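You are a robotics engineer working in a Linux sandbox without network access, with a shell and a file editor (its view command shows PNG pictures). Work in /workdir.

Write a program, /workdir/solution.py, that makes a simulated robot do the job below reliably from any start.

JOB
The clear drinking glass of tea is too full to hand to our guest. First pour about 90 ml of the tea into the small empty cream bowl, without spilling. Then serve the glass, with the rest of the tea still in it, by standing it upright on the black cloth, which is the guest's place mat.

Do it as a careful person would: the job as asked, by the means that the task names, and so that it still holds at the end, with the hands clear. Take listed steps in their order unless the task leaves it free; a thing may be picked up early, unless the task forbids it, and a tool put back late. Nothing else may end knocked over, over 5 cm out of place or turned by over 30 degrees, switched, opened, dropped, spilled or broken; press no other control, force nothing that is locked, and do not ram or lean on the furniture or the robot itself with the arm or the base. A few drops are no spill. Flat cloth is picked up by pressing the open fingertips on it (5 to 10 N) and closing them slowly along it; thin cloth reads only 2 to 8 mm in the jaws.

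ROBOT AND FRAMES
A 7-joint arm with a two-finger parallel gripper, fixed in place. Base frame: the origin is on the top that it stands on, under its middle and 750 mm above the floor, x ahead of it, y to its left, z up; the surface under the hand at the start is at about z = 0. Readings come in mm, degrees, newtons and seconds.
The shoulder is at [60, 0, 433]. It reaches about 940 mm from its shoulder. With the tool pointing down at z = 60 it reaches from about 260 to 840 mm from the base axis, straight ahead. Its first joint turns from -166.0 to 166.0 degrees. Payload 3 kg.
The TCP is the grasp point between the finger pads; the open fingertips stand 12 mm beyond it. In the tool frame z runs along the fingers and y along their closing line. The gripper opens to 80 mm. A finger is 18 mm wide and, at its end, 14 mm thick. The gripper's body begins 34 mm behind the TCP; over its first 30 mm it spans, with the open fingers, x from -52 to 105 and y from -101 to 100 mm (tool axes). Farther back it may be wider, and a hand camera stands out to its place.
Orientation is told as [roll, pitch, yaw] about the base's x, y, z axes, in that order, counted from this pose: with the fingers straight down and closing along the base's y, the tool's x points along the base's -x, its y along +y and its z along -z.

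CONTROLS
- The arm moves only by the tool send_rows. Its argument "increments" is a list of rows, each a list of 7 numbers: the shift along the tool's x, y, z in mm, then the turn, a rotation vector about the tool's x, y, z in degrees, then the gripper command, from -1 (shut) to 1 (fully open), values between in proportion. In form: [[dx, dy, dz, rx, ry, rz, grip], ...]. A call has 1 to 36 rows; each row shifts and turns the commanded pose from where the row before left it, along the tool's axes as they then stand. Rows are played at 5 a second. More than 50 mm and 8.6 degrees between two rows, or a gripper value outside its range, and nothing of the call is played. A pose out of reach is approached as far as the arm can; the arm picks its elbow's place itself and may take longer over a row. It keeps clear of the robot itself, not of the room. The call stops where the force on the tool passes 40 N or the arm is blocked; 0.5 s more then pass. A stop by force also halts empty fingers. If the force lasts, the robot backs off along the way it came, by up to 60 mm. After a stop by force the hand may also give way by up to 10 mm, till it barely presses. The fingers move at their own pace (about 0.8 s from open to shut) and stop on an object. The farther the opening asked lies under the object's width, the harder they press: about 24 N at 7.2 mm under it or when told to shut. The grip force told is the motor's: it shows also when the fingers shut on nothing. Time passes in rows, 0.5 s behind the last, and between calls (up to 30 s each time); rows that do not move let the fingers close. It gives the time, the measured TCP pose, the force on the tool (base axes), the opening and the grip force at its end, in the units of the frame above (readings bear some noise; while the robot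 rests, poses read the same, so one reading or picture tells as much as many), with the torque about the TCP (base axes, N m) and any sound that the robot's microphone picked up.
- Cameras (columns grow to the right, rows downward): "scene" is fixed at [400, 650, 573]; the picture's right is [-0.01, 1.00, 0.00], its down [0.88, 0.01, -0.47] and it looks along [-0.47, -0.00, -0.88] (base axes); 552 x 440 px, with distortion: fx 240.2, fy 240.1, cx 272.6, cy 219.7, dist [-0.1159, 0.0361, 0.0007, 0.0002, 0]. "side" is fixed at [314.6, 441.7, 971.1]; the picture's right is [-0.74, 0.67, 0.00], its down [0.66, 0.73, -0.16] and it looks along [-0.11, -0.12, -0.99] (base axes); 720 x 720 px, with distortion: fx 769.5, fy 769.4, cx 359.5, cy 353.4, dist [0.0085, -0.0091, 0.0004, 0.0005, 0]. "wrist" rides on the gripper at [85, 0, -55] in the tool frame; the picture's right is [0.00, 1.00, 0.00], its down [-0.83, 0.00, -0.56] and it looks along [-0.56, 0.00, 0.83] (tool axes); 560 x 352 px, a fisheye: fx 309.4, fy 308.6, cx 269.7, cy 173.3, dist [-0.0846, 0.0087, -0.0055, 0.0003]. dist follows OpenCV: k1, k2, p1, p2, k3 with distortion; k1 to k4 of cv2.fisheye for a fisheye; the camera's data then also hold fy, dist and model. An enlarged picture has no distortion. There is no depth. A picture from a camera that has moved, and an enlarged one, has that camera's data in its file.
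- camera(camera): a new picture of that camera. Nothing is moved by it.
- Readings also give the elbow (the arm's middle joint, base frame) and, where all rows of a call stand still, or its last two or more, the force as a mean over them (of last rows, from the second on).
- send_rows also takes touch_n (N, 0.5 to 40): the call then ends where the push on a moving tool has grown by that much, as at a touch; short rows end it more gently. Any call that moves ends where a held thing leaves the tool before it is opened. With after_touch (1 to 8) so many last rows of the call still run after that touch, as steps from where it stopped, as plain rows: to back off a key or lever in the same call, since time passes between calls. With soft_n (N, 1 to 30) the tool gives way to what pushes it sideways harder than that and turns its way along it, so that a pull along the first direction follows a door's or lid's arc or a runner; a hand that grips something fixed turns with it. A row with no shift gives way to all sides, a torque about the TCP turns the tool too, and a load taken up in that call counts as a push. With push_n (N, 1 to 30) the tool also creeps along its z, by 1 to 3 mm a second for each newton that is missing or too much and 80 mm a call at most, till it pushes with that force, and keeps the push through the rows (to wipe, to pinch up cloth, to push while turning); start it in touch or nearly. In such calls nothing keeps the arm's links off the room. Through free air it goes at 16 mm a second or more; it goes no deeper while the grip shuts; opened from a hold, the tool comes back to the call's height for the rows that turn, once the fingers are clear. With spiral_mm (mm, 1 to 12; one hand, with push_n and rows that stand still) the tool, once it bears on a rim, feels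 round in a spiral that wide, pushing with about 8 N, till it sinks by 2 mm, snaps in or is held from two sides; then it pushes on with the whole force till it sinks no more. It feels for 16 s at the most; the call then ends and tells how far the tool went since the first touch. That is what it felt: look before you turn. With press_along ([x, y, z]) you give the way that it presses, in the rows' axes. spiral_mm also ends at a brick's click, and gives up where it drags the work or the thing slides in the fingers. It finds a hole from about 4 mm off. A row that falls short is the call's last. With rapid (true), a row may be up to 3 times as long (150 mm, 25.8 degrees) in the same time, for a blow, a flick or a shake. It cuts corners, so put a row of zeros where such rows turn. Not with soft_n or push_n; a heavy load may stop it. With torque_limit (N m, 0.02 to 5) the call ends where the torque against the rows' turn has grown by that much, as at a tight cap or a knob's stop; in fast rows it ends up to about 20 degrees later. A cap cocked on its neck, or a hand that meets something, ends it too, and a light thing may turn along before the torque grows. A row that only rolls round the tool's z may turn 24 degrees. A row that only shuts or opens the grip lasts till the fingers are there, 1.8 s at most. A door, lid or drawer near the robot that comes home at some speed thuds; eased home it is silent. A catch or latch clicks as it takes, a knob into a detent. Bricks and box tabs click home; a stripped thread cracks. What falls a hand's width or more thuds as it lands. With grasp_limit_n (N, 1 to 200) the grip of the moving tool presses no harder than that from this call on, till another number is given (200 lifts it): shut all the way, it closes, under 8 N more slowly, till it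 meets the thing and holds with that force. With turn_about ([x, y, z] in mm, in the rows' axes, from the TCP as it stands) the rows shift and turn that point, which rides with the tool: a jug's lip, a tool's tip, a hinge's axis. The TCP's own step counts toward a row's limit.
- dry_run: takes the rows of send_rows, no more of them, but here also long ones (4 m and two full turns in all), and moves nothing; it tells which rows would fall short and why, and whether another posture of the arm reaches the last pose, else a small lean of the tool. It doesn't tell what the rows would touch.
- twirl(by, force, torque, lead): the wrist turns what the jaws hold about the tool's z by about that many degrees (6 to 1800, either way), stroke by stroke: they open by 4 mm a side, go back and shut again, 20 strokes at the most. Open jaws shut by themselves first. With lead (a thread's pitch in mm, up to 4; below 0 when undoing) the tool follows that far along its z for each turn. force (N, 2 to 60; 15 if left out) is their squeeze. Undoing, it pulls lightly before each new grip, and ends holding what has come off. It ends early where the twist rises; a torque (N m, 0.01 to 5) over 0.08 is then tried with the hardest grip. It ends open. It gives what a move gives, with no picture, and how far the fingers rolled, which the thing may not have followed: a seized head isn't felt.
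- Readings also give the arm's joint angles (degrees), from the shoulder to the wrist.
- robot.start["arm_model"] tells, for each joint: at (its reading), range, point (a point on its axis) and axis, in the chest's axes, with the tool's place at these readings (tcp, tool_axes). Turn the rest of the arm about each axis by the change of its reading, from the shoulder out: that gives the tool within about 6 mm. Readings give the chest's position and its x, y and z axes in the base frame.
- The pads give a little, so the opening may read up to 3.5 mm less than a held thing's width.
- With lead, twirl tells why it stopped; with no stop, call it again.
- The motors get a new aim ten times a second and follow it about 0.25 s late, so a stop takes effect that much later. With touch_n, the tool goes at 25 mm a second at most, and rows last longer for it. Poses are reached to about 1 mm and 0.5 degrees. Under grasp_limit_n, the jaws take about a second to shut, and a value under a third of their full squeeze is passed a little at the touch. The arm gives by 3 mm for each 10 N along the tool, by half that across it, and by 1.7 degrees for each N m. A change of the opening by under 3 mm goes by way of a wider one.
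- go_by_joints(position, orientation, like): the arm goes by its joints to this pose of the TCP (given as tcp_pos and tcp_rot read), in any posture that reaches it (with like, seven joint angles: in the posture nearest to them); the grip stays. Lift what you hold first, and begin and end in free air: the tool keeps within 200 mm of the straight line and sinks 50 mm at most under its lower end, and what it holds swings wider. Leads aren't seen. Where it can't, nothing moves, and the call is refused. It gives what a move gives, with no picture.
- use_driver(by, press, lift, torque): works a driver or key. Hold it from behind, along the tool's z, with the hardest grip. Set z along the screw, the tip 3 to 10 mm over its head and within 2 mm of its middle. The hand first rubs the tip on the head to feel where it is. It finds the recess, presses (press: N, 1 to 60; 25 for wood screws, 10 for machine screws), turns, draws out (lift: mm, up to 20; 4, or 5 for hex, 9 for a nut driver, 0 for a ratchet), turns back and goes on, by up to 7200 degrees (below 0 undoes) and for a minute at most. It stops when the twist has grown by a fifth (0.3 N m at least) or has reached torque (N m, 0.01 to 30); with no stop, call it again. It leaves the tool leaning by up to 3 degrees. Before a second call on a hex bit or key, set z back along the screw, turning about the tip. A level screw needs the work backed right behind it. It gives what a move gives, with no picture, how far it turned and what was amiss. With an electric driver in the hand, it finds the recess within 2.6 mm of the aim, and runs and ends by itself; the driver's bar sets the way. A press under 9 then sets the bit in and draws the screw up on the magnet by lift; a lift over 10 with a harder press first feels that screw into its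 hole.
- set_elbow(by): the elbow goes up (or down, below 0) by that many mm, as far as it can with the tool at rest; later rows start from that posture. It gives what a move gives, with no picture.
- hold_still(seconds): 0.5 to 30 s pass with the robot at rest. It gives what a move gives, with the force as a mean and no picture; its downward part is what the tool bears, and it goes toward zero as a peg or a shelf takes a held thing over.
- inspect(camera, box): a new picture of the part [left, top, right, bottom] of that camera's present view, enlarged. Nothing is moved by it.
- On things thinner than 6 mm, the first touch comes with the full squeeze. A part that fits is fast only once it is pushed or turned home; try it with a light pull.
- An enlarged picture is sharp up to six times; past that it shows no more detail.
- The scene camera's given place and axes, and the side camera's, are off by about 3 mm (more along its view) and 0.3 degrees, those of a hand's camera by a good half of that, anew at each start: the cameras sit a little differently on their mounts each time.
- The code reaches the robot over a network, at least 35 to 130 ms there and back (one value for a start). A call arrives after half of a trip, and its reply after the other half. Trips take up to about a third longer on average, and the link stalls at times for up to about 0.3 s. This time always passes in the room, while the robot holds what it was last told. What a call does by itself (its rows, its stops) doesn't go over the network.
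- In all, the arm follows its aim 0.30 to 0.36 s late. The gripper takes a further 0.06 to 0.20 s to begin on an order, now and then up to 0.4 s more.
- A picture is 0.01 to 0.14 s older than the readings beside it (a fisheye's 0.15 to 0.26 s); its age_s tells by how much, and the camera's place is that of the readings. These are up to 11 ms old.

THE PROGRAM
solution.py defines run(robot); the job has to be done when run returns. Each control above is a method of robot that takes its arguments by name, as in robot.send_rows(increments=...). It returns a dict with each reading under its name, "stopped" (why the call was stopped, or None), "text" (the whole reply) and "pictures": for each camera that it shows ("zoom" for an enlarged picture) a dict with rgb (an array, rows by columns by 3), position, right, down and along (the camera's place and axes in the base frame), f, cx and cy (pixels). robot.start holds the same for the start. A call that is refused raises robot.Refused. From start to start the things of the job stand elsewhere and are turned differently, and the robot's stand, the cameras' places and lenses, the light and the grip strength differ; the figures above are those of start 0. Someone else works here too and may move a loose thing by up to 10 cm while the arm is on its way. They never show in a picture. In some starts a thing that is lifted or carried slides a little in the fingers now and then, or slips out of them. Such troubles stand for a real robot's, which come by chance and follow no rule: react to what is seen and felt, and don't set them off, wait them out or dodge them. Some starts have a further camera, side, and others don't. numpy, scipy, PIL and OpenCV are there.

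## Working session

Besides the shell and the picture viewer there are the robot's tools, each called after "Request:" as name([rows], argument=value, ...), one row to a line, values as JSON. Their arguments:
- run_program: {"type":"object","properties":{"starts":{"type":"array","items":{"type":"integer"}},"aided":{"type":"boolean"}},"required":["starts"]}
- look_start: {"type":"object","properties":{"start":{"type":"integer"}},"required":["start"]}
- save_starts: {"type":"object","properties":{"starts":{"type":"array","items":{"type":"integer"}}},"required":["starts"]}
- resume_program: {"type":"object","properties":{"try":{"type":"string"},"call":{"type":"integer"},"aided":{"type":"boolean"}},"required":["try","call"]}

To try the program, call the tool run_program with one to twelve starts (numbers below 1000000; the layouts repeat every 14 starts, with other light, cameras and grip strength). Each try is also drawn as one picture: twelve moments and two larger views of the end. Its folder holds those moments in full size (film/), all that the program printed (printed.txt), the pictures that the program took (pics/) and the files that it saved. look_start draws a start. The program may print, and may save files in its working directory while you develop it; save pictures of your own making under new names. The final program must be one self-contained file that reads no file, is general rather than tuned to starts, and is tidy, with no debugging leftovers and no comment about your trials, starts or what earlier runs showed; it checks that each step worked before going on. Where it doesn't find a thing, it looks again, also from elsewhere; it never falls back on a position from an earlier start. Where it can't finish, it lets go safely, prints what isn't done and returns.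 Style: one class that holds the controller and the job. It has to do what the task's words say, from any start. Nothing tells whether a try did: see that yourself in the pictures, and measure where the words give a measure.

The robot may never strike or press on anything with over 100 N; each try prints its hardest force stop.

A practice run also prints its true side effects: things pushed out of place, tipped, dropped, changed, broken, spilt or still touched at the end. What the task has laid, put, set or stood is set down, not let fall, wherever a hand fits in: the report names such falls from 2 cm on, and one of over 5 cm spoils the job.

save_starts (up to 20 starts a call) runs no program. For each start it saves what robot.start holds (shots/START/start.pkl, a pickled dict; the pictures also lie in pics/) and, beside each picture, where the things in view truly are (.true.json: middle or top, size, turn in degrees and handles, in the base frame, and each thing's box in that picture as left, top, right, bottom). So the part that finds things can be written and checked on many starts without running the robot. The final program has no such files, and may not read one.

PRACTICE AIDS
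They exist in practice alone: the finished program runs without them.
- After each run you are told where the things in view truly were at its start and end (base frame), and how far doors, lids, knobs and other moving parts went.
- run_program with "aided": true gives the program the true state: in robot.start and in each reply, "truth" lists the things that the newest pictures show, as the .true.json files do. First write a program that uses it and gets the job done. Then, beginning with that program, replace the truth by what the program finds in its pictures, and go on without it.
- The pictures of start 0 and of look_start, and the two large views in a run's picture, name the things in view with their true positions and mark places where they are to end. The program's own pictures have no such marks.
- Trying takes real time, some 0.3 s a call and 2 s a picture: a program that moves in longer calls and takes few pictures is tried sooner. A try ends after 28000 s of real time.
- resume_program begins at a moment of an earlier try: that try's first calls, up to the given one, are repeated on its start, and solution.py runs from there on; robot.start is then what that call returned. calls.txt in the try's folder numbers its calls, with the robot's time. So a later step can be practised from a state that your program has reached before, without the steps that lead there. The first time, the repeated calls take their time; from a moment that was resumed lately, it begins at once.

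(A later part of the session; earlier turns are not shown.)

```bash
cd /workdir; cat src/a_head.py src/b_arm.py src/c_see.py
```

```text
"""Pour about 90 ml of tea from the glass into the bowl, then stand the glass on the black cloth.

The glass is held from the side, with the hand nearly level and its camera on top, and is tipped forward over the bowl.
Units are mm, degrees, newtons and seconds; places are in the base frame unless they are named otherwise.
"""
import warnings

import cv2
import numpy as np
from scipy import ndimage
from scipy.spatial.transform import Rotation

UP = np.array([0.0, 0.0, 1.0])
TOOL_DOWN = np.diag([-1.0, 1.0, -1.0])


class TeaServer:
    """The controller and the job. A step that goes wrong raises RuntimeError, and the job is then taken up afresh."""

    PORTION, SHORTFALL, TRIES = 90.0, 10.0, 12

    # The things of the job. Rims are given by the middle line of their bead.
    GLASS_RADIUS, GLASS_HEIGHT, GLASS_FOOT_RADIUS = 39.3, 92.0, 35.0
    GLASS_RIM_RADIUS, GLASS_RIM_HEIGHT, GLASS_WALL, GLASS_FLOOR = 38.6, 90.6, 2.8, 10.0
    # The rim's dark line seems to lean toward the camera by this angle; the rim's bead has this radius.
    RIM_SKEW, BEAD_RADIUS = 2.5, 1.3
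    BOWL_RADIUS, BOWL_HEIGHT, BOWL_FOOT_RADIUS = 45.0, 46.0, 41.0
    GLASS_WEIGHT, WEIGHT_PER_ML = 2.63, 0.00981

    # The hold: the TCP's height on the glass, how far beyond the TCP the glass's axis lies, and the hand's dip.
    # It is low and deep, with the palm against the glass, so that the glass does not swing in the fingers when tipped.
    GRASP_HEIGHT, GRASP_DEPTH, GRASP_DIP = 47.0, 6.5, 14.0
    # Heights of the TCP for looking from afar and from close by, and how far behind the glass it comes down.
    HOVER_HEIGHT, PEEK_HEIGHT, STAND_OFF = 260.0, 140.0, 55.0
    # The glass is carried upright, with its foot this high over the desk and this far from the bowl's middle.
    CLEARANCE, BERTH = 70.0, 120.0

    # The pour: the lip stays this far short of the bowl's middle, and the glass's wall this far from the bowl's rim.
    LIP_SHORT, WALL_GAP = 15.0, 10.0
    # Tea that runs slowly clings to the glass, so it is tipped briskly, a little past the tilt that keeps the rest.
    TILT_STEP, OVERTILT = 8.5, 6.9
    # The cost of a plan that cannot be carried out.
    BARRED = 100.0

    # The ground map.
    CELL, MAP_REACH = 5.0, 1060.0
    UNSEEN, WOOD, CLOTH, THING = 0, 1, 2, 3

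    # The edge of a finger's white part as the hand camera sees it, in the tool frame.
    FINGER_OUTLINE = [(9, 39.6, -14.7), (9, 48.0, -6.0), (9, 49.3, -5.3), (9, 49.3, 9.7), (9, 54.6, 9.7),
                      (9, 54.6, -4.8), (9, 56.2, -5.9), (9, 66.7, -21.5), (9, 66.7, -26.0)]
    # The robot's own stand: a plate (lowest and highest corner) and a post (x, y, radius).
    PLATE = np.array([[-195.0, -140.0, 0.0], [158.0, 215.0, 102.0]])
    POST = (-158.0, 162.0, 48.0)

    def __init__(self, robot):
        self.robot = robot
        self.now = robot.start
        self.aim = self.pose()
        self.grip = 1.0
        self.cameras = [name for name in ("side", "scene", "wrist") if name in robot.start["pictures"]]

        model = robot.start["arm_model"]
        chest = np.array(robot.start["chest position"])
        chest_axes = np.array(robot.start["chest axes"])
        self.joint_zero = np.array(model["at"])
        self.joint_range = np.array(model["range"])
        self.joint_points = chest + np.array(model["point"]) @ chest_axes
        self.joint_axes = self.unit(np.array(model["axis"]) @ chest_axes)
        self.tool_point = chest + np.array(model["tcp"]) @ chest_axes
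        self.tool_axes = (np.array(model["tool_axes"]) @ chest_axes).T
        self.shoulder = self.joint_points[0]

        ticks = np.arange(-self.MAP_REACH, self.MAP_REACH + 1, self.CELL)
        self.cells = np.stack(np.meshgrid(ticks, ticks, indexing="ij"), -1) + self.shoulder[:2]
        self.ground = np.full(self.cells.shape[:2], self.UNSEEN)
        self.mount = (robot.start["pictures"]["wrist"]["position"] - self.aim[0]) @ self.aim[1]
        self.mount_quality = 0.0

        self.glass = self.bowl = self.grasp_heading = self.gripped_width = None
        self.holding = False
        self.hold = self.good_hold()
        self.tea_at_first, self.tipped, self.poured = None, False, 0.0
        self.look_tilt = 25.0

    # ------------------------------------------------------------------ geometry

    @staticmethod
    def unit(vectors):
        return vectors / np.maximum(np.linalg.norm(vectors, axis=-1, keepdims=True), 1e-9)

    @staticmethod
    def at_height(xy, z):
        xy = np.asarray(xy, float)
        return np.stack(np.broadcast_arrays(xy[..., 0], xy[..., 1], z), -1)

    @staticmethod
    def ahead(heading):
        angle = np.radians(heading)
        return np.stack([np.cos(angle), np.sin(angle), 0 * angle], -1)

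    @classmethod
    def facing(cls, heading, dip=0.0):
        """Tool axes with the fingers along the heading, dipped below level, and the camera on top."""
        heading, dip = np.broadcast_arrays(np.asarray(heading, float), np.radians(dip))
        forward, cos, sin = cls.ahead(heading), np.cos(dip)[..., None], np.sin(dip)[..., None]
        x, z = UP * cos + forward * sin, forward * cos - UP * sin
        return np.stack([x, np.cross(z, x), z], -1)

    def bearing(self, xy):
        """Direction of a place as seen from the shoulder."""
        offset = np.asarray(xy)[..., :2] - self.shoulder[:2]
        return np.degrees(np.arctan2(offset[..., 1], offset[..., 0]))

    @staticmethod
    def stance(position, heading, dip=0.0):
        """A pose without roll as five numbers: the TCP's place, the heading and the dip."""
        position = np.asarray(position, float)
        return np.stack(np.broadcast_arrays(*np.moveaxis(position, -1, 0), heading, dip), -1)

    def between(self, start, end, shares):
        """Stances on the way from start to end, on an arc round the shoulder."""
        start, end = np.broadcast_arrays(start, end)
        shares = np.reshape(shares, (-1,) + (1,) * (end.ndim - 1))

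        def blend(first, last):
            return first + (last - first) * shares

        def blend_angle(first, last):
            return blend(first, first + (last - first + 180) % 360 - 180)

        reach = blend(*(np.linalg.norm(stance[..., :2] - self.shoulder[:2], axis=-1) for stance in (start, end)))
        xy = (self.shoulder + reach[..., None] * self.ahead(blend_angle(self.bearing(start), self.bearing(end))))
        return self.stance(self.at_height(xy, blend(start[..., 2], end[..., 2])),
                           blend_angle(start[..., 3], end[..., 3]), blend(start[..., 4], end[..., 4]))

    def aimed(self):
        """The stance that the arm was last told to take."""
        position, axes = self.aim
        forward = np.cross(UP, axes[:, 1])
        dip = np.arctan2(axes[:, 0] @ forward, axes[:, 0] @ UP)
        return self.stance(position, np.degrees(np.arctan2(forward[1], forward[0])), np.degrees(dip))

    def pose(self):
        turn = Rotation.from_euler("xyz", self.now["tcp_rot"], degrees=True).as_matrix()
        return np.array(self.now["tcp_pos"], float), turn @ TOOL_DOWN

    def joints(self):
        return np.array(self.now["joint angles"], float)

    def bore(self, height):
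        """The glass's inner radius at this height over its foot."""
        flare = (self.GLASS_RADIUS - self.GLASS_FOOT_RADIUS) / self.GLASS_HEIGHT
        return self.GLASS_FOOT_RADIUS - self.GLASS_WALL + flare * height

    def millilitres(self, level):
        """How much tea the upright glass holds at this level."""
        low, high = self.bore(self.GLASS_FLOOR), self.bore(level)
        return np.pi * (level - self.GLASS_FLOOR) * (low ** 2 + low * high + high ** 2) / 3000

    def brim_tilt(self, millilitres):
        """The tilt at which so much tea stands at the glass's lip."""
        heights, tilts = np.arange(self.GLASS_FLOOR + 0.5, self.GLASS_HEIGHT), np.arange(1.0, 90.0)
        edge = self.bore(self.GLASS_HEIGHT) - (self.GLASS_HEIGHT - heights) / np.tan(np.radians(tilts))[:, None]
        edge = np.clip(edge / self.bore(heights), -1, 1)
        kept = (self.bore(heights) ** 2 * (np.arccos(edge) - edge * np.sqrt(1 - edge ** 2))).sum(-1) / 1000
        return np.interp(-millilitres, -kept, tilts)

    def good_hold(self):
        """A hold is the middle of the glass's rim in the tool frame and the glass's forward lean in the fingers."""
        rim = np.array([self.GRASP_DEPTH, 0.0, self.GLASS_RIM_HEIGHT - self.GRASP_HEIGHT])
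        return np.append(rim @ self.facing(0.0, self.GRASP_DIP), -self.GRASP_DIP)

    def slide(self):
        """How far the glass has slid down and outward in the fingers, and by what angle it has swung forward."""
        outward, _, up = self.facing(0.0, -self.hold[3]) @ self.hold[:3]
        return self.GLASS_RIM_HEIGHT - self.GRASP_HEIGHT - up, outward - self.GRASP_DEPTH, self.hold[3] + self.GRASP_DIP

    def tilt(self):
        """How far the held glass is tipped forward."""
        return self.aimed()[4] + self.hold[3]

    def held_point(self, drop, forward=0.0):
        """In the tool frame, the point of the held glass that lies so far under its rim and before its axis."""
        cos, sin = np.cos(np.radians(self.hold[3])), np.sin(np.radians(self.hold[3]))
        return self.hold[:3] - drop * np.array([cos, 0, sin]) + forward * np.array([-sin, 0, cos])

    def held_rim(self, holds):
        """The middle of the rim and the glass's axis in the base frame, for a stack of holds."""
        position, axes = self.pose()
        lean = np.radians(holds[..., 3:])
        return position + holds[..., :3] @ axes.T, np.cos(lean) * axes[:, 0] + np.sin(lean) * axes[:, 2]

    def foot_height(self):
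        """How high over the desk the held glass's lowest point is."""
        rim, axis = self.held_rim(self.hold)
        return rim[2] - self.GLASS_RIM_HEIGHT * axis[2] - self.GLASS_FOOT_RADIUS * np.hypot(*axis[:2])

    # ------------------------------------------------------------------ the arm's model

    def forward(self, joints):
        """TCP, tool axes, joint points and joint axes for a stack of joint angles."""
        turn = np.broadcast_to(np.eye(3), joints.shape[:-1] + (3, 3))
        shift = np.zeros(joints.shape[:-1] + (3,))
        points, axes = [], []
        for index, (point, axis) in enumerate(zip(self.joint_points, self.joint_axes)):
            points.append(turn @ point + shift)
            axes.append(turn @ axis)
            angle = np.radians(joints[..., index] - self.joint_zero[index])[..., None, None]
            cross = np.cross(np.eye(3), axis)
            turn = turn @ (np.eye(3) + np.sin(angle) * cross + (1 - np.cos(angle)) * (cross @ cross))
            shift = points[-1] - turn @ point
        return turn @ self.tool_point + shift, turn @ self.tool_axes, np.stack(points, -2), np.stack(axes, -2)

    def solve(self, joints, position, axes, rounds):
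        """Least joint motion from a stack of postures to a stack of poses, and by how much each pose is missed."""
        lever = 200.0
        low, high = self.joint_range.T
        for remaining in range(rounds, -1, -1):
            tcp, tool, points, joint_axes = self.forward(joints)
            twist = Rotation.from_matrix(axes @ tool.swapaxes(-1, -2)).as_rotvec()
            error = np.concatenate([position - tcp, twist * lever], -1)
            miss = np.linalg.norm(error, axis=-1)
            if remaining == 0 or miss.max() < 0.2:
                break
            jacobian = np.concatenate([np.cross(joint_axes, tcp[:, None] - points), joint_axes * lever], -1)
            damping = (20 + 5 * miss)[:, None, None] * np.eye(6)
            for _ in range(2):
                gram = jacobian.swapaxes(1, 2) @ jacobian + damping
                step = np.degrees(jacobian @ np.linalg.solve(gram, error[..., None]))[..., 0]
                stuck = ((joints <= low) & (step < 0)) | ((joints >= high) & (step > 0))
                jacobian = jacobian * ~stuck[..., None]
            step *= np.minimum(1, 25 / np.maximum(np.abs(step).max(-1, keepdims=True), 1e-9))
            joints = np.clip(joints + step, low, high)
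        return joints, miss

    def balls(self, joints):
        """Centres and radii of balls that cover the forearm, the wrist and the hand."""
        tcp, tool, points, axes = self.forward(joints)
        elbow, wrist = points[..., 3, :], points[..., 4, :]
        forearm, wrist_axis = axes[..., 4, :], axes[..., 5, :]
        balls = [(elbow + axes[..., 3, :] * side, 62) for side in (-50, 50)]
        balls += [(wrist - forearm * back, 58) for back in (330, 270, 210)]
        balls += [(wrist - forearm * back + wrist_axis * side, 48) for back in (140, 70) for side in (-60, 60)]
        balls += [(wrist + wrist_axis * side, 54) for side in (-70, 0, 70)]
        hand = [(0, 0, z, 48) for z in (-230, -195, -160, -130)] + [(44, 0, -207, 50), (0, -65, -125, 30)]
        hand += [(0, y, z, 30) for y in (-75, -38, 0, 38, 75) for z in (-60, -85)] + [(0, 85, -110, 24)]
        hand += [(-32, 0, -55, 20), (85, 0, -60, 25)] + [(0, y, z, 15) for y in (-52, 52) for z in (-25, 0)]
        balls += [(tcp + tool @ np.array(ball[:3], float), ball[3]) for ball in hand]
        return np.stack([centre for centre, _ in balls], -2), np.array([radius for _, radius in balls], float)

    # ------------------------------------------------------------------ pictures

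    @staticmethod
    def project(picture, points):
        """Pixel places of points; points out of the camera's field are put far outside the picture."""
        offset = np.asarray(points, float) - picture["position"]
        x, y, z = (offset @ picture[axis] for axis in ("right", "down", "along"))
        k = picture.get("dist")
        spread = np.hypot(x, y) + 1e-9
        angle = np.arctan2(spread, z)
        if picture.get("model") == "fisheye":
            scale = angle * (1 + sum(k[i] * angle ** (2 * i + 2) for i in range(4))) / spread
            u, v = x * scale, y * scale
        else:
            u, v = x / np.maximum(z, 1e-3), y / np.maximum(z, 1e-3)
            if k is not None:
                r2 = np.minimum(u * u + v * v, 9.0)
                scale = 1 + k[0] * r2 + k[1] * r2 ** 2 + k[4] * r2 ** 3
                u, v = (u * scale + 2 * k[2] * u * v + k[3] * (r2 + 2 * u * u),
                        v * scale + 2 * k[3] * u * v + k[2] * (r2 + 2 * v * v))
        pixels = np.stack([picture["f"] * u + picture["cx"], picture.get("fy", picture["f"]) * v + picture["cy"]], -1)
        return np.where((angle < 1.0)[..., None], pixels, -1e4)

    @staticmethod
    def inside(picture, pixels, margin=1.0):
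        last = np.array(picture["rgb"].shape[1::-1]) - 1
        return ((pixels >= margin) & (pixels <= last - margin)).all(-1)

    @staticmethod
    def sample(image, pixels):
        pixels = pixels.astype(np.float32)
        return cv2.remap(image, pixels[..., 0], pixels[..., 1], cv2.INTER_LINEAR, borderMode=cv2.BORDER_REPLICATE)

    @staticmethod
    def tones(picture, blur):
        """Per pixel, in logarithms: brightness, red over green and green over blue."""
        log = np.log(cv2.GaussianBlur(picture["rgb"].astype(np.float32), (0, 0), blur) + 4)
        return np.dstack([log.mean(-1), log[..., 0] - log[..., 1], log[..., 1] - log[..., 2]])

    def in_sight(self, picture, points):
        """Which points the picture shows, unhidden by the arm and by the glass in its hand."""
        seen = self.inside(picture, self.project(picture, points))
        rays = self.unit(points[seen] - picture["position"])
        clear = np.ones(len(rays), bool)
        centres, radii = self.balls(self.joints())
        upper_arm = np.linspace(self.at_height(self.shoulder, 100.0), self.shoulder, 4)[:-1]
        upper_arm = np.vstack([upper_arm, np.linspace(self.shoulder, centres[:2].mean(0), 5)])
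        centres, radii = np.vstack([centres, upper_arm]), np.append(radii, np.full(len(upper_arm), 80.0))
        if picture.get("riding"):
            position, axes = self.pose()
            pads = [(0, y, z) for y in (-48, 48) for z in (5, -10)] + [(0, y, -26) for y in (-62, 62)]
            centres, radii = position + np.array(pads) @ axes.T, np.full(len(pads), 13.0)
            clear &= rays @ axes[:, 2] > -0.38 * (rays @ axes[:, 0])
        for centre, radius in zip(centres - picture["position"], radii):
            distance = np.linalg.norm(centre)
            if distance > radius + 10:
                clear &= rays @ centre < np.sqrt(distance ** 2 - radius ** 2)
        if self.holding:
            clear &= self.past_glass(picture, points[seen], *self.held_rim(self.hold), 2.0)
        seen[seen] = clear
        return seen

    def past_glass(self, picture, points, rim, axis, margin):
        """Which points the camera sees past a glass with this rim and axis, and not through it."""
        rays = self.unit(points - picture["position"])
        clear = np.ones(rays.shape[:-1], bool)
        for drop in np.linspace(0, self.GLASS_HEIGHT, 7):
            centre = rim - drop * axis - picture["position"]
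            crossing = rays * ((centre @ axis) / np.minimum(rays @ axis, -1e-3))[..., None]
            clear &= np.linalg.norm(crossing - centre, axis=-1) > self.GLASS_RADIUS + margin
        return clear

    def from_above(self, picture, heights):
        """The picture laid onto the map at each height: tones relative to the desk's wood, and where they are valid."""
        tones = self.tones(picture, 0.8)
        reach = np.linalg.norm(self.cells - self.shoulder[:2], axis=-1)
        layers, wood = [], None
        for height in heights:
            points = self.at_height(self.cells, height)
            layer = self.sample(tones, self.project(picture, points))
            seen = self.in_sight(picture, points) & (reach < self.MAP_REACH)
            if wood is None:
                brown = layer[seen & (layer[..., 1] > 0.1) & (layer[..., 2] > 0.15) & (layer[..., 0] > 3.3)]
                if len(brown) < 500:
                    return None
                warmth = brown[:, 1] + brown[:, 2]
                wood = np.median(brown[warmth >= np.median(warmth)], axis=0)
            layers.append((layer - wood, seen))
        return layers

    def disc(self, radius):
        ticks = np.arange(-int(radius / self.CELL), int(radius / self.CELL) + 1) * self.CELL
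        return (np.hypot(*np.meshgrid(ticks, ticks)) <= radius).astype(np.uint8)

    def blobs(self, likeness, seen, radius, gap):
        """Round patches of the map that are like a thing while their surroundings are not: (score, place) pairs."""
        def total(values, size):
            return cv2.filter2D((values * seen).astype(np.float32), -1, self.disc(size).astype(np.float32))

        outer, inner = radius + gap + 20, radius + gap
        middle = total(likeness, radius) / np.maximum(total(1.0, radius), 0.75 * self.disc(radius).sum())
        around = (total(likeness, outer) - total(likeness, inner)) / (total(1.0, outer) - total(1.0, inner) + 1)
        score = cv2.GaussianBlur(middle - 1.5 * around, (0, 0), 1.0)
        peaks = (score == ndimage.maximum_filter(score, 15)) & (score > 0.2)
        return list(zip(score[peaks], self.cells[peaks]))

    @staticmethod
    def like_cream(tones):
        light, red, green = np.moveaxis(tones, -1, 0)
        return (light > 0.05) & (red < -0.14) & (red > -0.36) & (green < -0.07) & (green > -0.33)

    @staticmethod
    def like_tea(tones):
        light, red, green = np.moveaxis(tones, -1, 0)
        return np.clip([(-light - 0.2) / 0.5, (red + 0.2) / 0.15, 0.5 + 2.5 * (red - green)], 0, 1).prod(0)

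    def survey(self, pictures):
        """Update the ground map from fresh pictures, and list the places that look like the glass and the bowl."""
        wood, cloth = np.zeros((2,) + self.ground.shape, bool)
        views = np.zeros(self.ground.shape, int)
        hints = {"glass": [], "bowl": []}
        for name, picture in pictures.items():
            layers = self.from_above(picture, (0, 35, 50))
            if layers is None:
                continue
            (light, red, green), seen = np.moveaxis(layers[0][0], -1, 0), layers[0][1]
            if self.glass is not None and not self.holding:
                rim = self.at_height(self.glass, self.GLASS_RIM_HEIGHT)
                seen &= self.past_glass(picture, self.at_height(self.cells, 0.0), rim, UP, 10.0)
            wood |= seen & (np.abs(red) < 0.15) & (np.abs(green) < 0.2) & (light > -0.9) & (light < 0.6)
            cloth |= seen & (red < -0.17) & (green < -0.27) & (light < -0.1)
            views += seen

            tones, seen = layers[1]
            bowl = self.like_cream(tones)
            if self.tipped:
                bowl = np.maximum(bowl, self.like_tea(tones))
            hints["bowl"] += [(score, place, name) for score, place in self.blobs(bowl, seen, 40, 25)]

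            tones, seen = layers[2]
            hints["glass"] += [(score, place, name) for score, place in self.blobs(self.like_tea(tones), seen, 28, 32)]

        self.ground[(views > 1) | ((views > 0) & (self.ground == self.UNSEEN))] = self.THING
        self.ground[cloth] = self.CLOTH
        self.ground[wood] = self.WOOD
        return hints

    def cloth(self):
        """The map's cells that belong to the place mat: the largest broad black patch beside the robot's stand."""
        low, high = self.PLATE[0, :2] - 15, self.PLATE[1, :2] + 15
        stand = ((self.cells > low) & (self.cells < high)).all(-1)
        black = ((self.ground == self.CLOTH) & ~stand).astype(np.uint8)
        black = cv2.morphologyEx(black, cv2.MORPH_CLOSE, self.disc(7.5))
        labels, count = ndimage.label(cv2.morphologyEx(black, cv2.MORPH_OPEN, self.disc(60)))
        if count == 0:
            return None
        core = labels == 1 + np.argmax(np.bincount(labels.ravel())[1:])
        if core.sum() * self.CELL ** 2 < 30000:
            return None
        return (cv2.dilate(core.astype(np.uint8), self.disc(50)) & black).astype(bool)

    def on_cloth(self, place):
        """Whether a glass at this place stands on the mat with all of its foot."""
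        cloth = self.cloth()
        if cloth is None:
            return False
        outline = cv2.convexHull(self.cells[cloth].astype(np.float32))
        return cv2.pointPolygonTest(outline, (float(place[0]), float(place[1])), True) > self.GLASS_FOOT_RADIUS + 5
```

```bash
cd /workdir; cat src/d_fit.py src/e_plan.py
```

```text
    # ------------------------------------------------------------------ measuring

    def circles(self, centres, axes, radii, count=64):
        """Points round a stack of circles, anticlockwise as seen from the tips of their axes."""
        first = self.unit(np.cross(axes, [1.0, 0.0, 0.0]))
        second = np.cross(axes, first)
        angles = np.linspace(0, 2 * np.pi, count, endpoint=False)[:, None]
        spokes = np.cos(angles) * first[..., None, :] + np.sin(angles) * second[..., None, :]
        return centres[..., None, :] + spokes * np.asarray(radii)[..., None, None]

    def along_outline(self, picture, image, outlines, shifts):
        """The image's values along a stack of outlines, at each of the given shifts outward (in pixels)."""
        pixels = self.project(picture, outlines)
        tangent = self.unit(np.roll(pixels, -1, -2) - np.roll(pixels, 1, -2))
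        outward = np.stack([-tangent[..., 1], tangent[..., 0]], -1)
        return [self.sample(image, pixels + shift * outward) for shift in shifts]

    @staticmethod
    def grid(spans, steps):
        ticks = [np.arange(-round(span / step), round(span / step) + 1) * step for span, step in zip(spans, steps)]
        return np.stack(np.meshgrid(*ticks, indexing="ij"), -1).reshape(-1, len(ticks))

    def search(self, score, start, spans, steps):
        """Where round the start score(stack, slack) is highest, and that score. Slack is the search's coarseness."""
        steps = np.array(steps, float)
        stack = start + self.grid(spans, steps)
        scores = np.concatenate([score(part, 1.0) for part in np.array_split(stack, len(stack) // 4000 + 1)])
        results = []
        for _ in range(3):
            best = stack[scores.argmax()]
            scores[(np.abs(stack - best) < 2.5 * steps).all(-1)] = -np.inf
            for share in (0.5, 0.25, 0.25, 0.1, 0.04):
                near = best + self.grid(2 * steps * share, steps * share)
                values = score(near, share if share > 0.3 else 0.0)
                best = near[values.argmax()]
            results.append((best, values.max()))
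        return max(results, key=lambda result: result[1])

    def rim_score(self, picture, distance, step):
        """A score for stacks of outlines: how much of each runs along a thin dark line like the glass's rim."""
        scale = picture["f"] / distance
        light = self.tones(picture, max(0.6, 0.25 * scale))[..., 0]
        kernel = cv2.getStructuringElement(cv2.MORPH_ELLIPSE, (2 * int(2 * scale + 1) + 1,) * 2)
        line = np.tanh(cv2.morphologyEx(light, cv2.MORPH_BLACKHAT, kernel) / 0.3)
        images = {slack: cv2.GaussianBlur(line, (0, 0), max(0.6, scale * (0.3 + 0.5 * step * slack)))
                  for slack in (0.0, 0.5, 1.0)}

        def score(outlines, slack):
            gap = scale * (2.5 + step * slack)
            inner, on, outer = self.along_outline(picture, images[slack], outlines, (-gap, 0, gap))
            shown = self.inside(picture, self.project(picture, outlines), 2.5 * scale)
            return np.where(shown, on - 0.35 * (inner + outer), 0.35 - 0.15 * slack).mean(-1)

        return score

    def edge_score(self, picture, likeness, distance, step):
        """A score for stacks of outlines: for how much of each the likeness ends just there."""
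        scale = picture["f"] / distance
        images = {slack: cv2.GaussianBlur(likeness.astype(np.float32), (0, 0), max(0.6, scale * (0.4 + 0.5 * step * slack)))
                  for slack in (0.0, 0.5, 1.0)}

        def score(outlines, slack):
            gap = scale * (1.0 + 0.5 * step * slack)
            inner, outer = self.along_outline(picture, images[slack], outlines, (-gap, gap))
            return inner - outer

        return score

    def rims(self, picture, middles, axes):
        """The dark line of the glass's rim as this picture would show it, for a stack of poses of the glass."""
        toward = picture["position"] - middles
        skew = np.radians(self.RIM_SKEW) * self.unit(toward - axes * (toward * axes).sum(-1, keepdims=True))
        return self.circles(middles, self.unit(axes + skew), self.GLASS_RIM_RADIUS)

    def fit_glass(self, picture, near, span):
        """The place of a standing glass within the span round a place, and how well its rim is seen there."""
        step = max(1.5, span / 20)
        middle = self.at_height(near, self.GLASS_RIM_HEIGHT)
        rim = self.rim_score(picture, np.linalg.norm(middle - picture["position"]), step)

        def score(middles, slack):
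            return rim(self.rims(picture, middles, UP), slack) - 0.002 * (middles[:, 2] - middle[2]) ** 2

        return self.search(score, middle, (span, span, 2), (step, step, 2))

    def fit_hold(self, picture):
        """How the glass sits in the fingers, and how well its rim is seen there.

        The rim's dark line finds it; the bead's outer edge, as far round as it is in view, then fixes it.
        """
        line = self.rim_score(picture, 90.0, 2.0)
        outer_edge = self.edge_score(picture, -self.tones(picture, 0.3)[..., 0], 240.0, 0.5)
        onward = self.circles(np.zeros(3), self.pose()[1][:, 0], 1.0) @ self.pose()[1][:, 2]

        def rough(holds, slack):
            return line(self.rims(picture, *self.held_rim(holds)), slack)

        def fine(holds, slack):
            ring = self.circles(*self.held_rim(holds), self.GLASS_RIM_RADIUS)
            tangent = np.roll(ring, -1, -2) - np.roll(ring, 1, -2)
            bead = self.BEAD_RADIUS * self.unit(np.cross(tangent, picture["position"] - ring))
            return np.tanh(outer_edge(ring + bead, slack).clip(0) / 0.3)[:, onward > -0.9].mean(-1)

        hold, _ = self.search(rough, self.good_hold() + [-20, 0, 8, 0], (28, 0, 20, 21), (2, 1, 2, 3))
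        return self.search(fine, hold, (3, 0.5, 3, 6), (0.5, 0.5, 0.5, 1))

    def fit_level(self, picture):
        """The tea's level in the held, upright glass, and how well its far edge is seen there."""
        light, red, _ = np.moveaxis(self.tones(picture, 0.6), -1, 0)
        edge = self.edge_score(picture, red - light, 120.0, 0.5)
        rim, axis = self.held_rim(self.hold)
        far = self.circles(np.zeros(3), UP, 1.0) @ self.pose()[1][:, 2] > -0.1

        def score(levels, slack):
            middles = rim + (levels - self.GLASS_RIM_HEIGHT) * axis
            return np.tanh(edge(self.circles(middles, UP, self.bore(levels[:, 0])), slack) / 0.5)[:, far].mean(-1)

        level, quality = self.search(score, np.array([50.0]), (32,), (0.5,))
        return level[0], quality

    def bowl_outline(self, picture, place):
        """The outline of a bowl at this place as the picture would show it: its far rim and its near foot."""
        rim = self.circles(self.at_height(place, self.BOWL_HEIGHT), UP, self.BOWL_RADIUS)
        foot = self.circles(self.at_height(place, 2.0), UP, self.BOWL_FOOT_RADIUS)
        wall = np.cross(np.roll(rim, -1, 0) - np.roll(rim, 1, 0), rim - foot)
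        return np.where((wall * (picture["position"] - rim)).sum(-1, keepdims=True) > 0, foot, rim)

    def fit_bowl(self, picture, near, span):
        """The bowl's place within the span round a place, and how well its outline is seen there."""
        step = max(1.5, span / 20)
        light, red, _ = np.moveaxis(self.tones(picture, 0.6), -1, 0)
        distance = np.linalg.norm(self.at_height(near, self.BOWL_HEIGHT) - picture["position"])
        edge = self.edge_score(picture, light - 1.5 * red, distance, step)
        outline = self.bowl_outline(picture, near) - self.at_height(near, 0.0)

        def score(places, slack):
            outlines = self.at_height(places, 0.0)[:, None] + outline
            seen = self.in_sight(picture, outlines)
            return (np.tanh(edge(outlines, slack) / 0.35) * seen).sum(-1) / np.maximum(seen.sum(-1), 0.3 * len(outline))

        return self.search(score, near[:2], (span, span), (step, step))

    def fit_mount(self, picture):
        """The hand camera's true place in the tool frame, from the open fingers' outline, and how well that is seen."""
        corners = np.array(self.FINGER_OUTLINE)
        lengths = np.append(0, np.linalg.norm(np.diff(corners, axis=0), axis=-1).cumsum())
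        finger = np.stack([np.interp(np.arange(0, lengths[-1], 1.0), lengths, column) for column in corners.T], -1)
        position, axes = self.pose()
        outline = position + np.vstack([finger[::-1], finger * [1, -1, 1]]) @ axes.T
        edge = self.edge_score(picture, self.tones(picture, 0.5)[..., 0], 130.0, 1.0)

        def score(shifts, slack):
            return np.tanh(edge(outline - (shifts @ axes.T)[:, None], slack) / 0.5).mean(-1)

        shift, quality = self.search(score, np.zeros(3), (7, 7, 7), (1, 1, 1))
        return (picture["position"] - position) @ axes + shift, quality

    # ------------------------------------------------------------------ planning

    def clutter_distance(self):
        """For each cell of the map, the distance to things other than the glass, the bowl and the cloth."""
        clutter = self.ground != self.WOOD
        cloth = self.cloth()
        if cloth is not None:
            clutter &= ~cv2.dilate(cloth.astype(np.uint8), self.disc(10)).astype(bool)
        for place in (self.glass, self.bowl):
            clutter &= np.linalg.norm(self.cells - place[:2], axis=-1) > 75
        clutter = cv2.morphologyEx(clutter.astype(np.uint8), cv2.MORPH_OPEN, self.disc(10))
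        return ndimage.distance_transform_edt(clutter == 0) * self.CELL

    def on_map(self, layer, places):
        index = np.rint((places[..., :2] - self.cells[0, 0]) / self.CELL).astype(int).clip(0, len(layer) - 1)
        return layer[index[..., 0], index[..., 1]]

    def trouble(self, joints, clutter):
        """A cost for postures near the joints' ends, the robot's own body and the things on the desk."""
        centres, radii = self.balls(joints)

        def gap_to_column(distance, top):
            return (np.hypot(np.maximum(distance, 0), np.maximum(centres[..., 2] - top, 0)) - radii).min(-1)

        def gap_to_round(place, radius, top):
            return gap_to_column(np.linalg.norm(centres[..., :2] - place[:2], axis=-1) - radius, top)

        def near(gap, wanted):
            return np.maximum(1 - gap / wanted, 0) ** 2

        plate = (np.linalg.norm(centres - centres.clip(*self.PLATE), axis=-1) - radii).min(-1)
        fixed = np.min([plate, gap_to_round(np.array(self.POST), self.POST[2], 2000),
                        gap_to_round(self.shoulder, 85, self.shoulder[2])], axis=0)
        bowl = gap_to_round(self.bowl, self.BOWL_RADIUS, self.BOWL_HEIGHT)
        margin = np.minimum(joints - self.joint_range[:, 0], self.joint_range[:, 1] - joints)
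        return (8 * near(fixed, 45) + 8 * near(bowl, 25) + 3 * near(gap_to_column(self.on_map(clutter, centres), 60), 20)
                + 2 * near(margin, 16).sum(-1) + self.BARRED * ((fixed < 0) | (bowl < 0)))

    def rehearse(self, joints, stances, clutter):
        """Follow a stack of paths in the arm's model: the postures on the way, and each path's worst cost."""
        postures, worst = [], np.zeros(len(joints))
        for stance in stances:
            joints, miss = self.solve(joints, stance[:, :3], self.facing(stance[:, 3], stance[:, 4]), 6)
            worst = np.maximum(worst, self.trouble(joints, clutter) + 0.5 * miss + self.BARRED * (miss > 3))
            postures.append(joints)
        return np.array(postures), worst

    def through(self, *stances, steps=4):
        shares = np.arange(1, steps + 1) / steps
        return np.concatenate([self.between(first, last, shares) for first, last in zip(stances, stances[1:])])

    def beside(self, place, heading, back, height, dip=GRASP_DIP):
        """The stance with the TCP this far behind the axis of a glass at that place."""
        return self.stance(self.at_height(place, height) - back * self.ahead(heading), heading, dip)

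    def aloft(self, place, heading):
        """The stance for looking down at a glass from free air."""
        return self.beside(place, heading, 140.0, self.HOVER_HEIGHT, 25.0)

    def standing(self, place, heading, clearance):
        """The stance that holds the glass with its foot this far over a place, as upright as the desk lets the hand."""
        foot, lean = self.held_point(self.GLASS_RIM_HEIGHT), self.hold[3]
        dip = max(-lean, self.GRASP_DIP - 2 - np.clip(self.slide()[0], 0, 10))
        height = clearance + self.GLASS_FOOT_RADIUS * np.sin(np.radians(lean + dip))
        return self.stance(self.at_height(place, height) - self.facing(heading, dip) @ foot, heading, dip)

    def carrying(self, place, heading):
        return self.standing(place, heading, self.CLEARANCE)

    def before_bowl(self, heading):
        """The stance that holds the glass upright in front of the bowl."""
        return self.carrying(self.bowl - (self.BERTH + 15) * self.ahead(heading)[..., :2], heading)

    def detour(self, start, end):
        """A stop between two stances that leads the held glass past the bowl instead of over it."""
        way = self.between(start, end, np.linspace(0.1, 0.9, 60))
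        offset = way[..., :2] - self.bowl
        distance = np.linalg.norm(offset, axis=-1, keepdims=True)
        across = self.unit(np.gradient(offset, axis=0))[..., ::-1] * [-1, 1]
        side = (offset * across).sum(-1, keepdims=True)
        wanted = np.sqrt(side ** 2 + np.maximum(self.BERTH ** 2 - distance ** 2, 0))
        way[..., :2] += across * (np.copysign(wanted, side) - side)
        return np.take_along_axis(way, distance.argmin(0)[None], 0)[0]

    def pouring(self, heading, tilt, back=0.0, lift=0.0):
        """The stance that holds the glass at this tilt with its lip low over the bowl, or that far back and up."""
        lip, lean = self.held_point(0.0, self.GLASS_RADIUS), self.hold[3]
        heading, tilt = np.broadcast_arrays(np.asarray(heading, float), np.asarray(tilt, float))
        axes = self.facing(heading, tilt - lean)
        cos, sin = np.cos(np.radians(tilt)), np.sin(np.radians(tilt))
        wall_clear = (self.WALL_GAP + (self.BOWL_RADIUS - self.LIP_SHORT) * cos) / np.maximum(sin, 0.01)
        foot_clear = self.WALL_GAP + self.GLASS_HEIGHT * cos
        height = self.BOWL_HEIGHT + np.minimum(wall_clear, foot_clear) + lift
        place = self.at_height(self.bowl, height) - (self.LIP_SHORT + back) * self.ahead(heading)
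        return self.stance(place - axes @ lip, heading, tilt - lean)

    def over_bowl(self, heading):
        """The stance for looking at the bowl past the glass's lip, high enough to pass over the bowl."""
        return self.pouring(heading, self.look_tilt, back=55, lift=16)

    def plan_grasp(self, postures, clutter):
        """For each start posture its best way to the glass: cost, heading, posture aloft and posture when lifted."""
        swings = np.arange(-75, 76, 5.0)
        joints = np.repeat(postures, len(swings), axis=0)
        heading = self.bearing(self.glass) + np.tile(swings, len(postures))
        aloft = self.aloft(self.glass, heading)
        joints, _ = self.solve(joints, aloft[:, :3], self.facing(heading, aloft[:, 4]), 30)
        stops = [self.beside(self.glass, heading, back, height) for back, height in (
            (self.STAND_OFF, self.PEEK_HEIGHT), (self.STAND_OFF, self.GRASP_HEIGHT),
            (self.GRASP_DEPTH, self.GRASP_HEIGHT), (self.GRASP_DEPTH, self.GRASP_HEIGHT + self.CLEARANCE))]
        path, cost = self.rehearse(joints, self.through(aloft, *stops, steps=2), clutter)
        cost += 0.3 * (np.abs(np.tile(swings, len(postures))) / 60) ** 2
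        best = cost.reshape(len(postures), -1).argmin(1) + np.arange(len(postures)) * len(swings)
        return [(cost[i], heading[i], joints[i], path[-1, i]) for i in best]

    def plan_pour(self, joints, start, clutter):
        """The best heading for the pour: cost, heading and the posture in front of the bowl."""
        swings = np.arange(-90, 91, 5.0)
        heading = self.bearing(self.bowl) + swings
        stops = [self.before_bowl(heading), self.over_bowl(heading), self.pouring(heading, self.look_tilt)]
        way = np.concatenate([self.through(start, self.detour(start, stops[0]), stops[0]), self.through(*stops, steps=2)])
        there, cost = self.rehearse(np.tile(joints, (len(swings), 1)), way, clutter)
        tilts = np.arange(self.look_tilt, 75, 6.0)
        tipping, tip_cost = self.rehearse(there[-1], [self.pouring(heading, tilt) for tilt in tilts], clutter)
        pace = np.abs(np.diff(tipping, axis=0)).max(axis=(0, 2)) / 6.0
        foot = self.on_map(clutter, self.bowl - 90 * self.ahead(heading)[:, :2])
        cost += tip_cost + 6 * np.maximum(pace - 1.6, 0) ** 2 + 3 * (foot < 45) + 0.3 * (swings / 60) ** 2
        best = cost.argmin()
        return cost[best], heading[best], there[-5, best]

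    def plan_serving(self, joints, start, clutter):
        """The best spot on the cloth and heading for standing the glass down: cost, spot and heading."""
        cloth = self.cloth()
        if cloth is None:
            raise RuntimeError("the black cloth is not to be seen")
        free = cloth & (np.linalg.norm(self.cells - self.bowl[:2], axis=-1) > self.BOWL_RADIUS)
        room = ndimage.distance_transform_edt(free) * self.CELL
        middle = np.array(cv2.minAreaRect(self.cells[cloth].astype(np.float32))[0])
        spots = self.cells[::4, ::4][room[::4, ::4] >= min(75, room.max() - 15)]
        spots = spots[np.argsort(np.linalg.norm(spots - middle, axis=-1))[:20]]
        swings = np.tile(np.arange(-80, 81, 10.0), len(spots))
        spots = np.repeat(spots, len(swings) // len(spots), axis=0)
        heading = self.bearing(spots) + swings
        stops = [self.carrying(spots, heading), self.standing(spots, heading, 0.0),
                 self.beside(spots, heading, self.STAND_OFF, self.GRASP_HEIGHT), self.aloft(spots, heading)]
        way = np.concatenate([self.through(start, self.detour(start, stops[0]), stops[0]), self.through(*stops, steps=2)])
        _, cost = self.rehearse(np.tile(joints, (len(spots), 1)), way, clutter)
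        cost += 0.5 * (np.linalg.norm(spots - middle, axis=-1) / 50) ** 2 + 0.3 * (swings / 60) ** 2
        best = cost.argmin()
        return cost[best], spots[best], heading[best]

    def plan_posture(self):
        """The posture, with the wrist turned over, and the heading from which the whole job goes best."""
        clutter = self.clutter_distance()
        bearing = self.bearing(self.glass)
        seeds = np.array([[bearing - 0.8 * elbow, 45, elbow, 115, wrist, 70, 0]
                          for wrist in (-140, 140) for elbow in (-40, -20, 0, 20, 40)], float)
        plans = []
        for cost, heading, aloft, lifted in self.plan_grasp(seeds, clutter):
            if cost < self.BARRED:
                pour_cost, pour_heading, poured = self.plan_pour(lifted, self.carrying(self.glass, heading), clutter)
                serve_cost = self.plan_serving(poured, self.before_bowl(pour_heading), clutter)[0]
                plans.append((cost + pour_cost + serve_cost, heading, aloft))
        if not plans:
            raise RuntimeError("the hand cannot get round the glass where it stands")
        return min(plans, key=lambda plan: plan[0])[1:]
```

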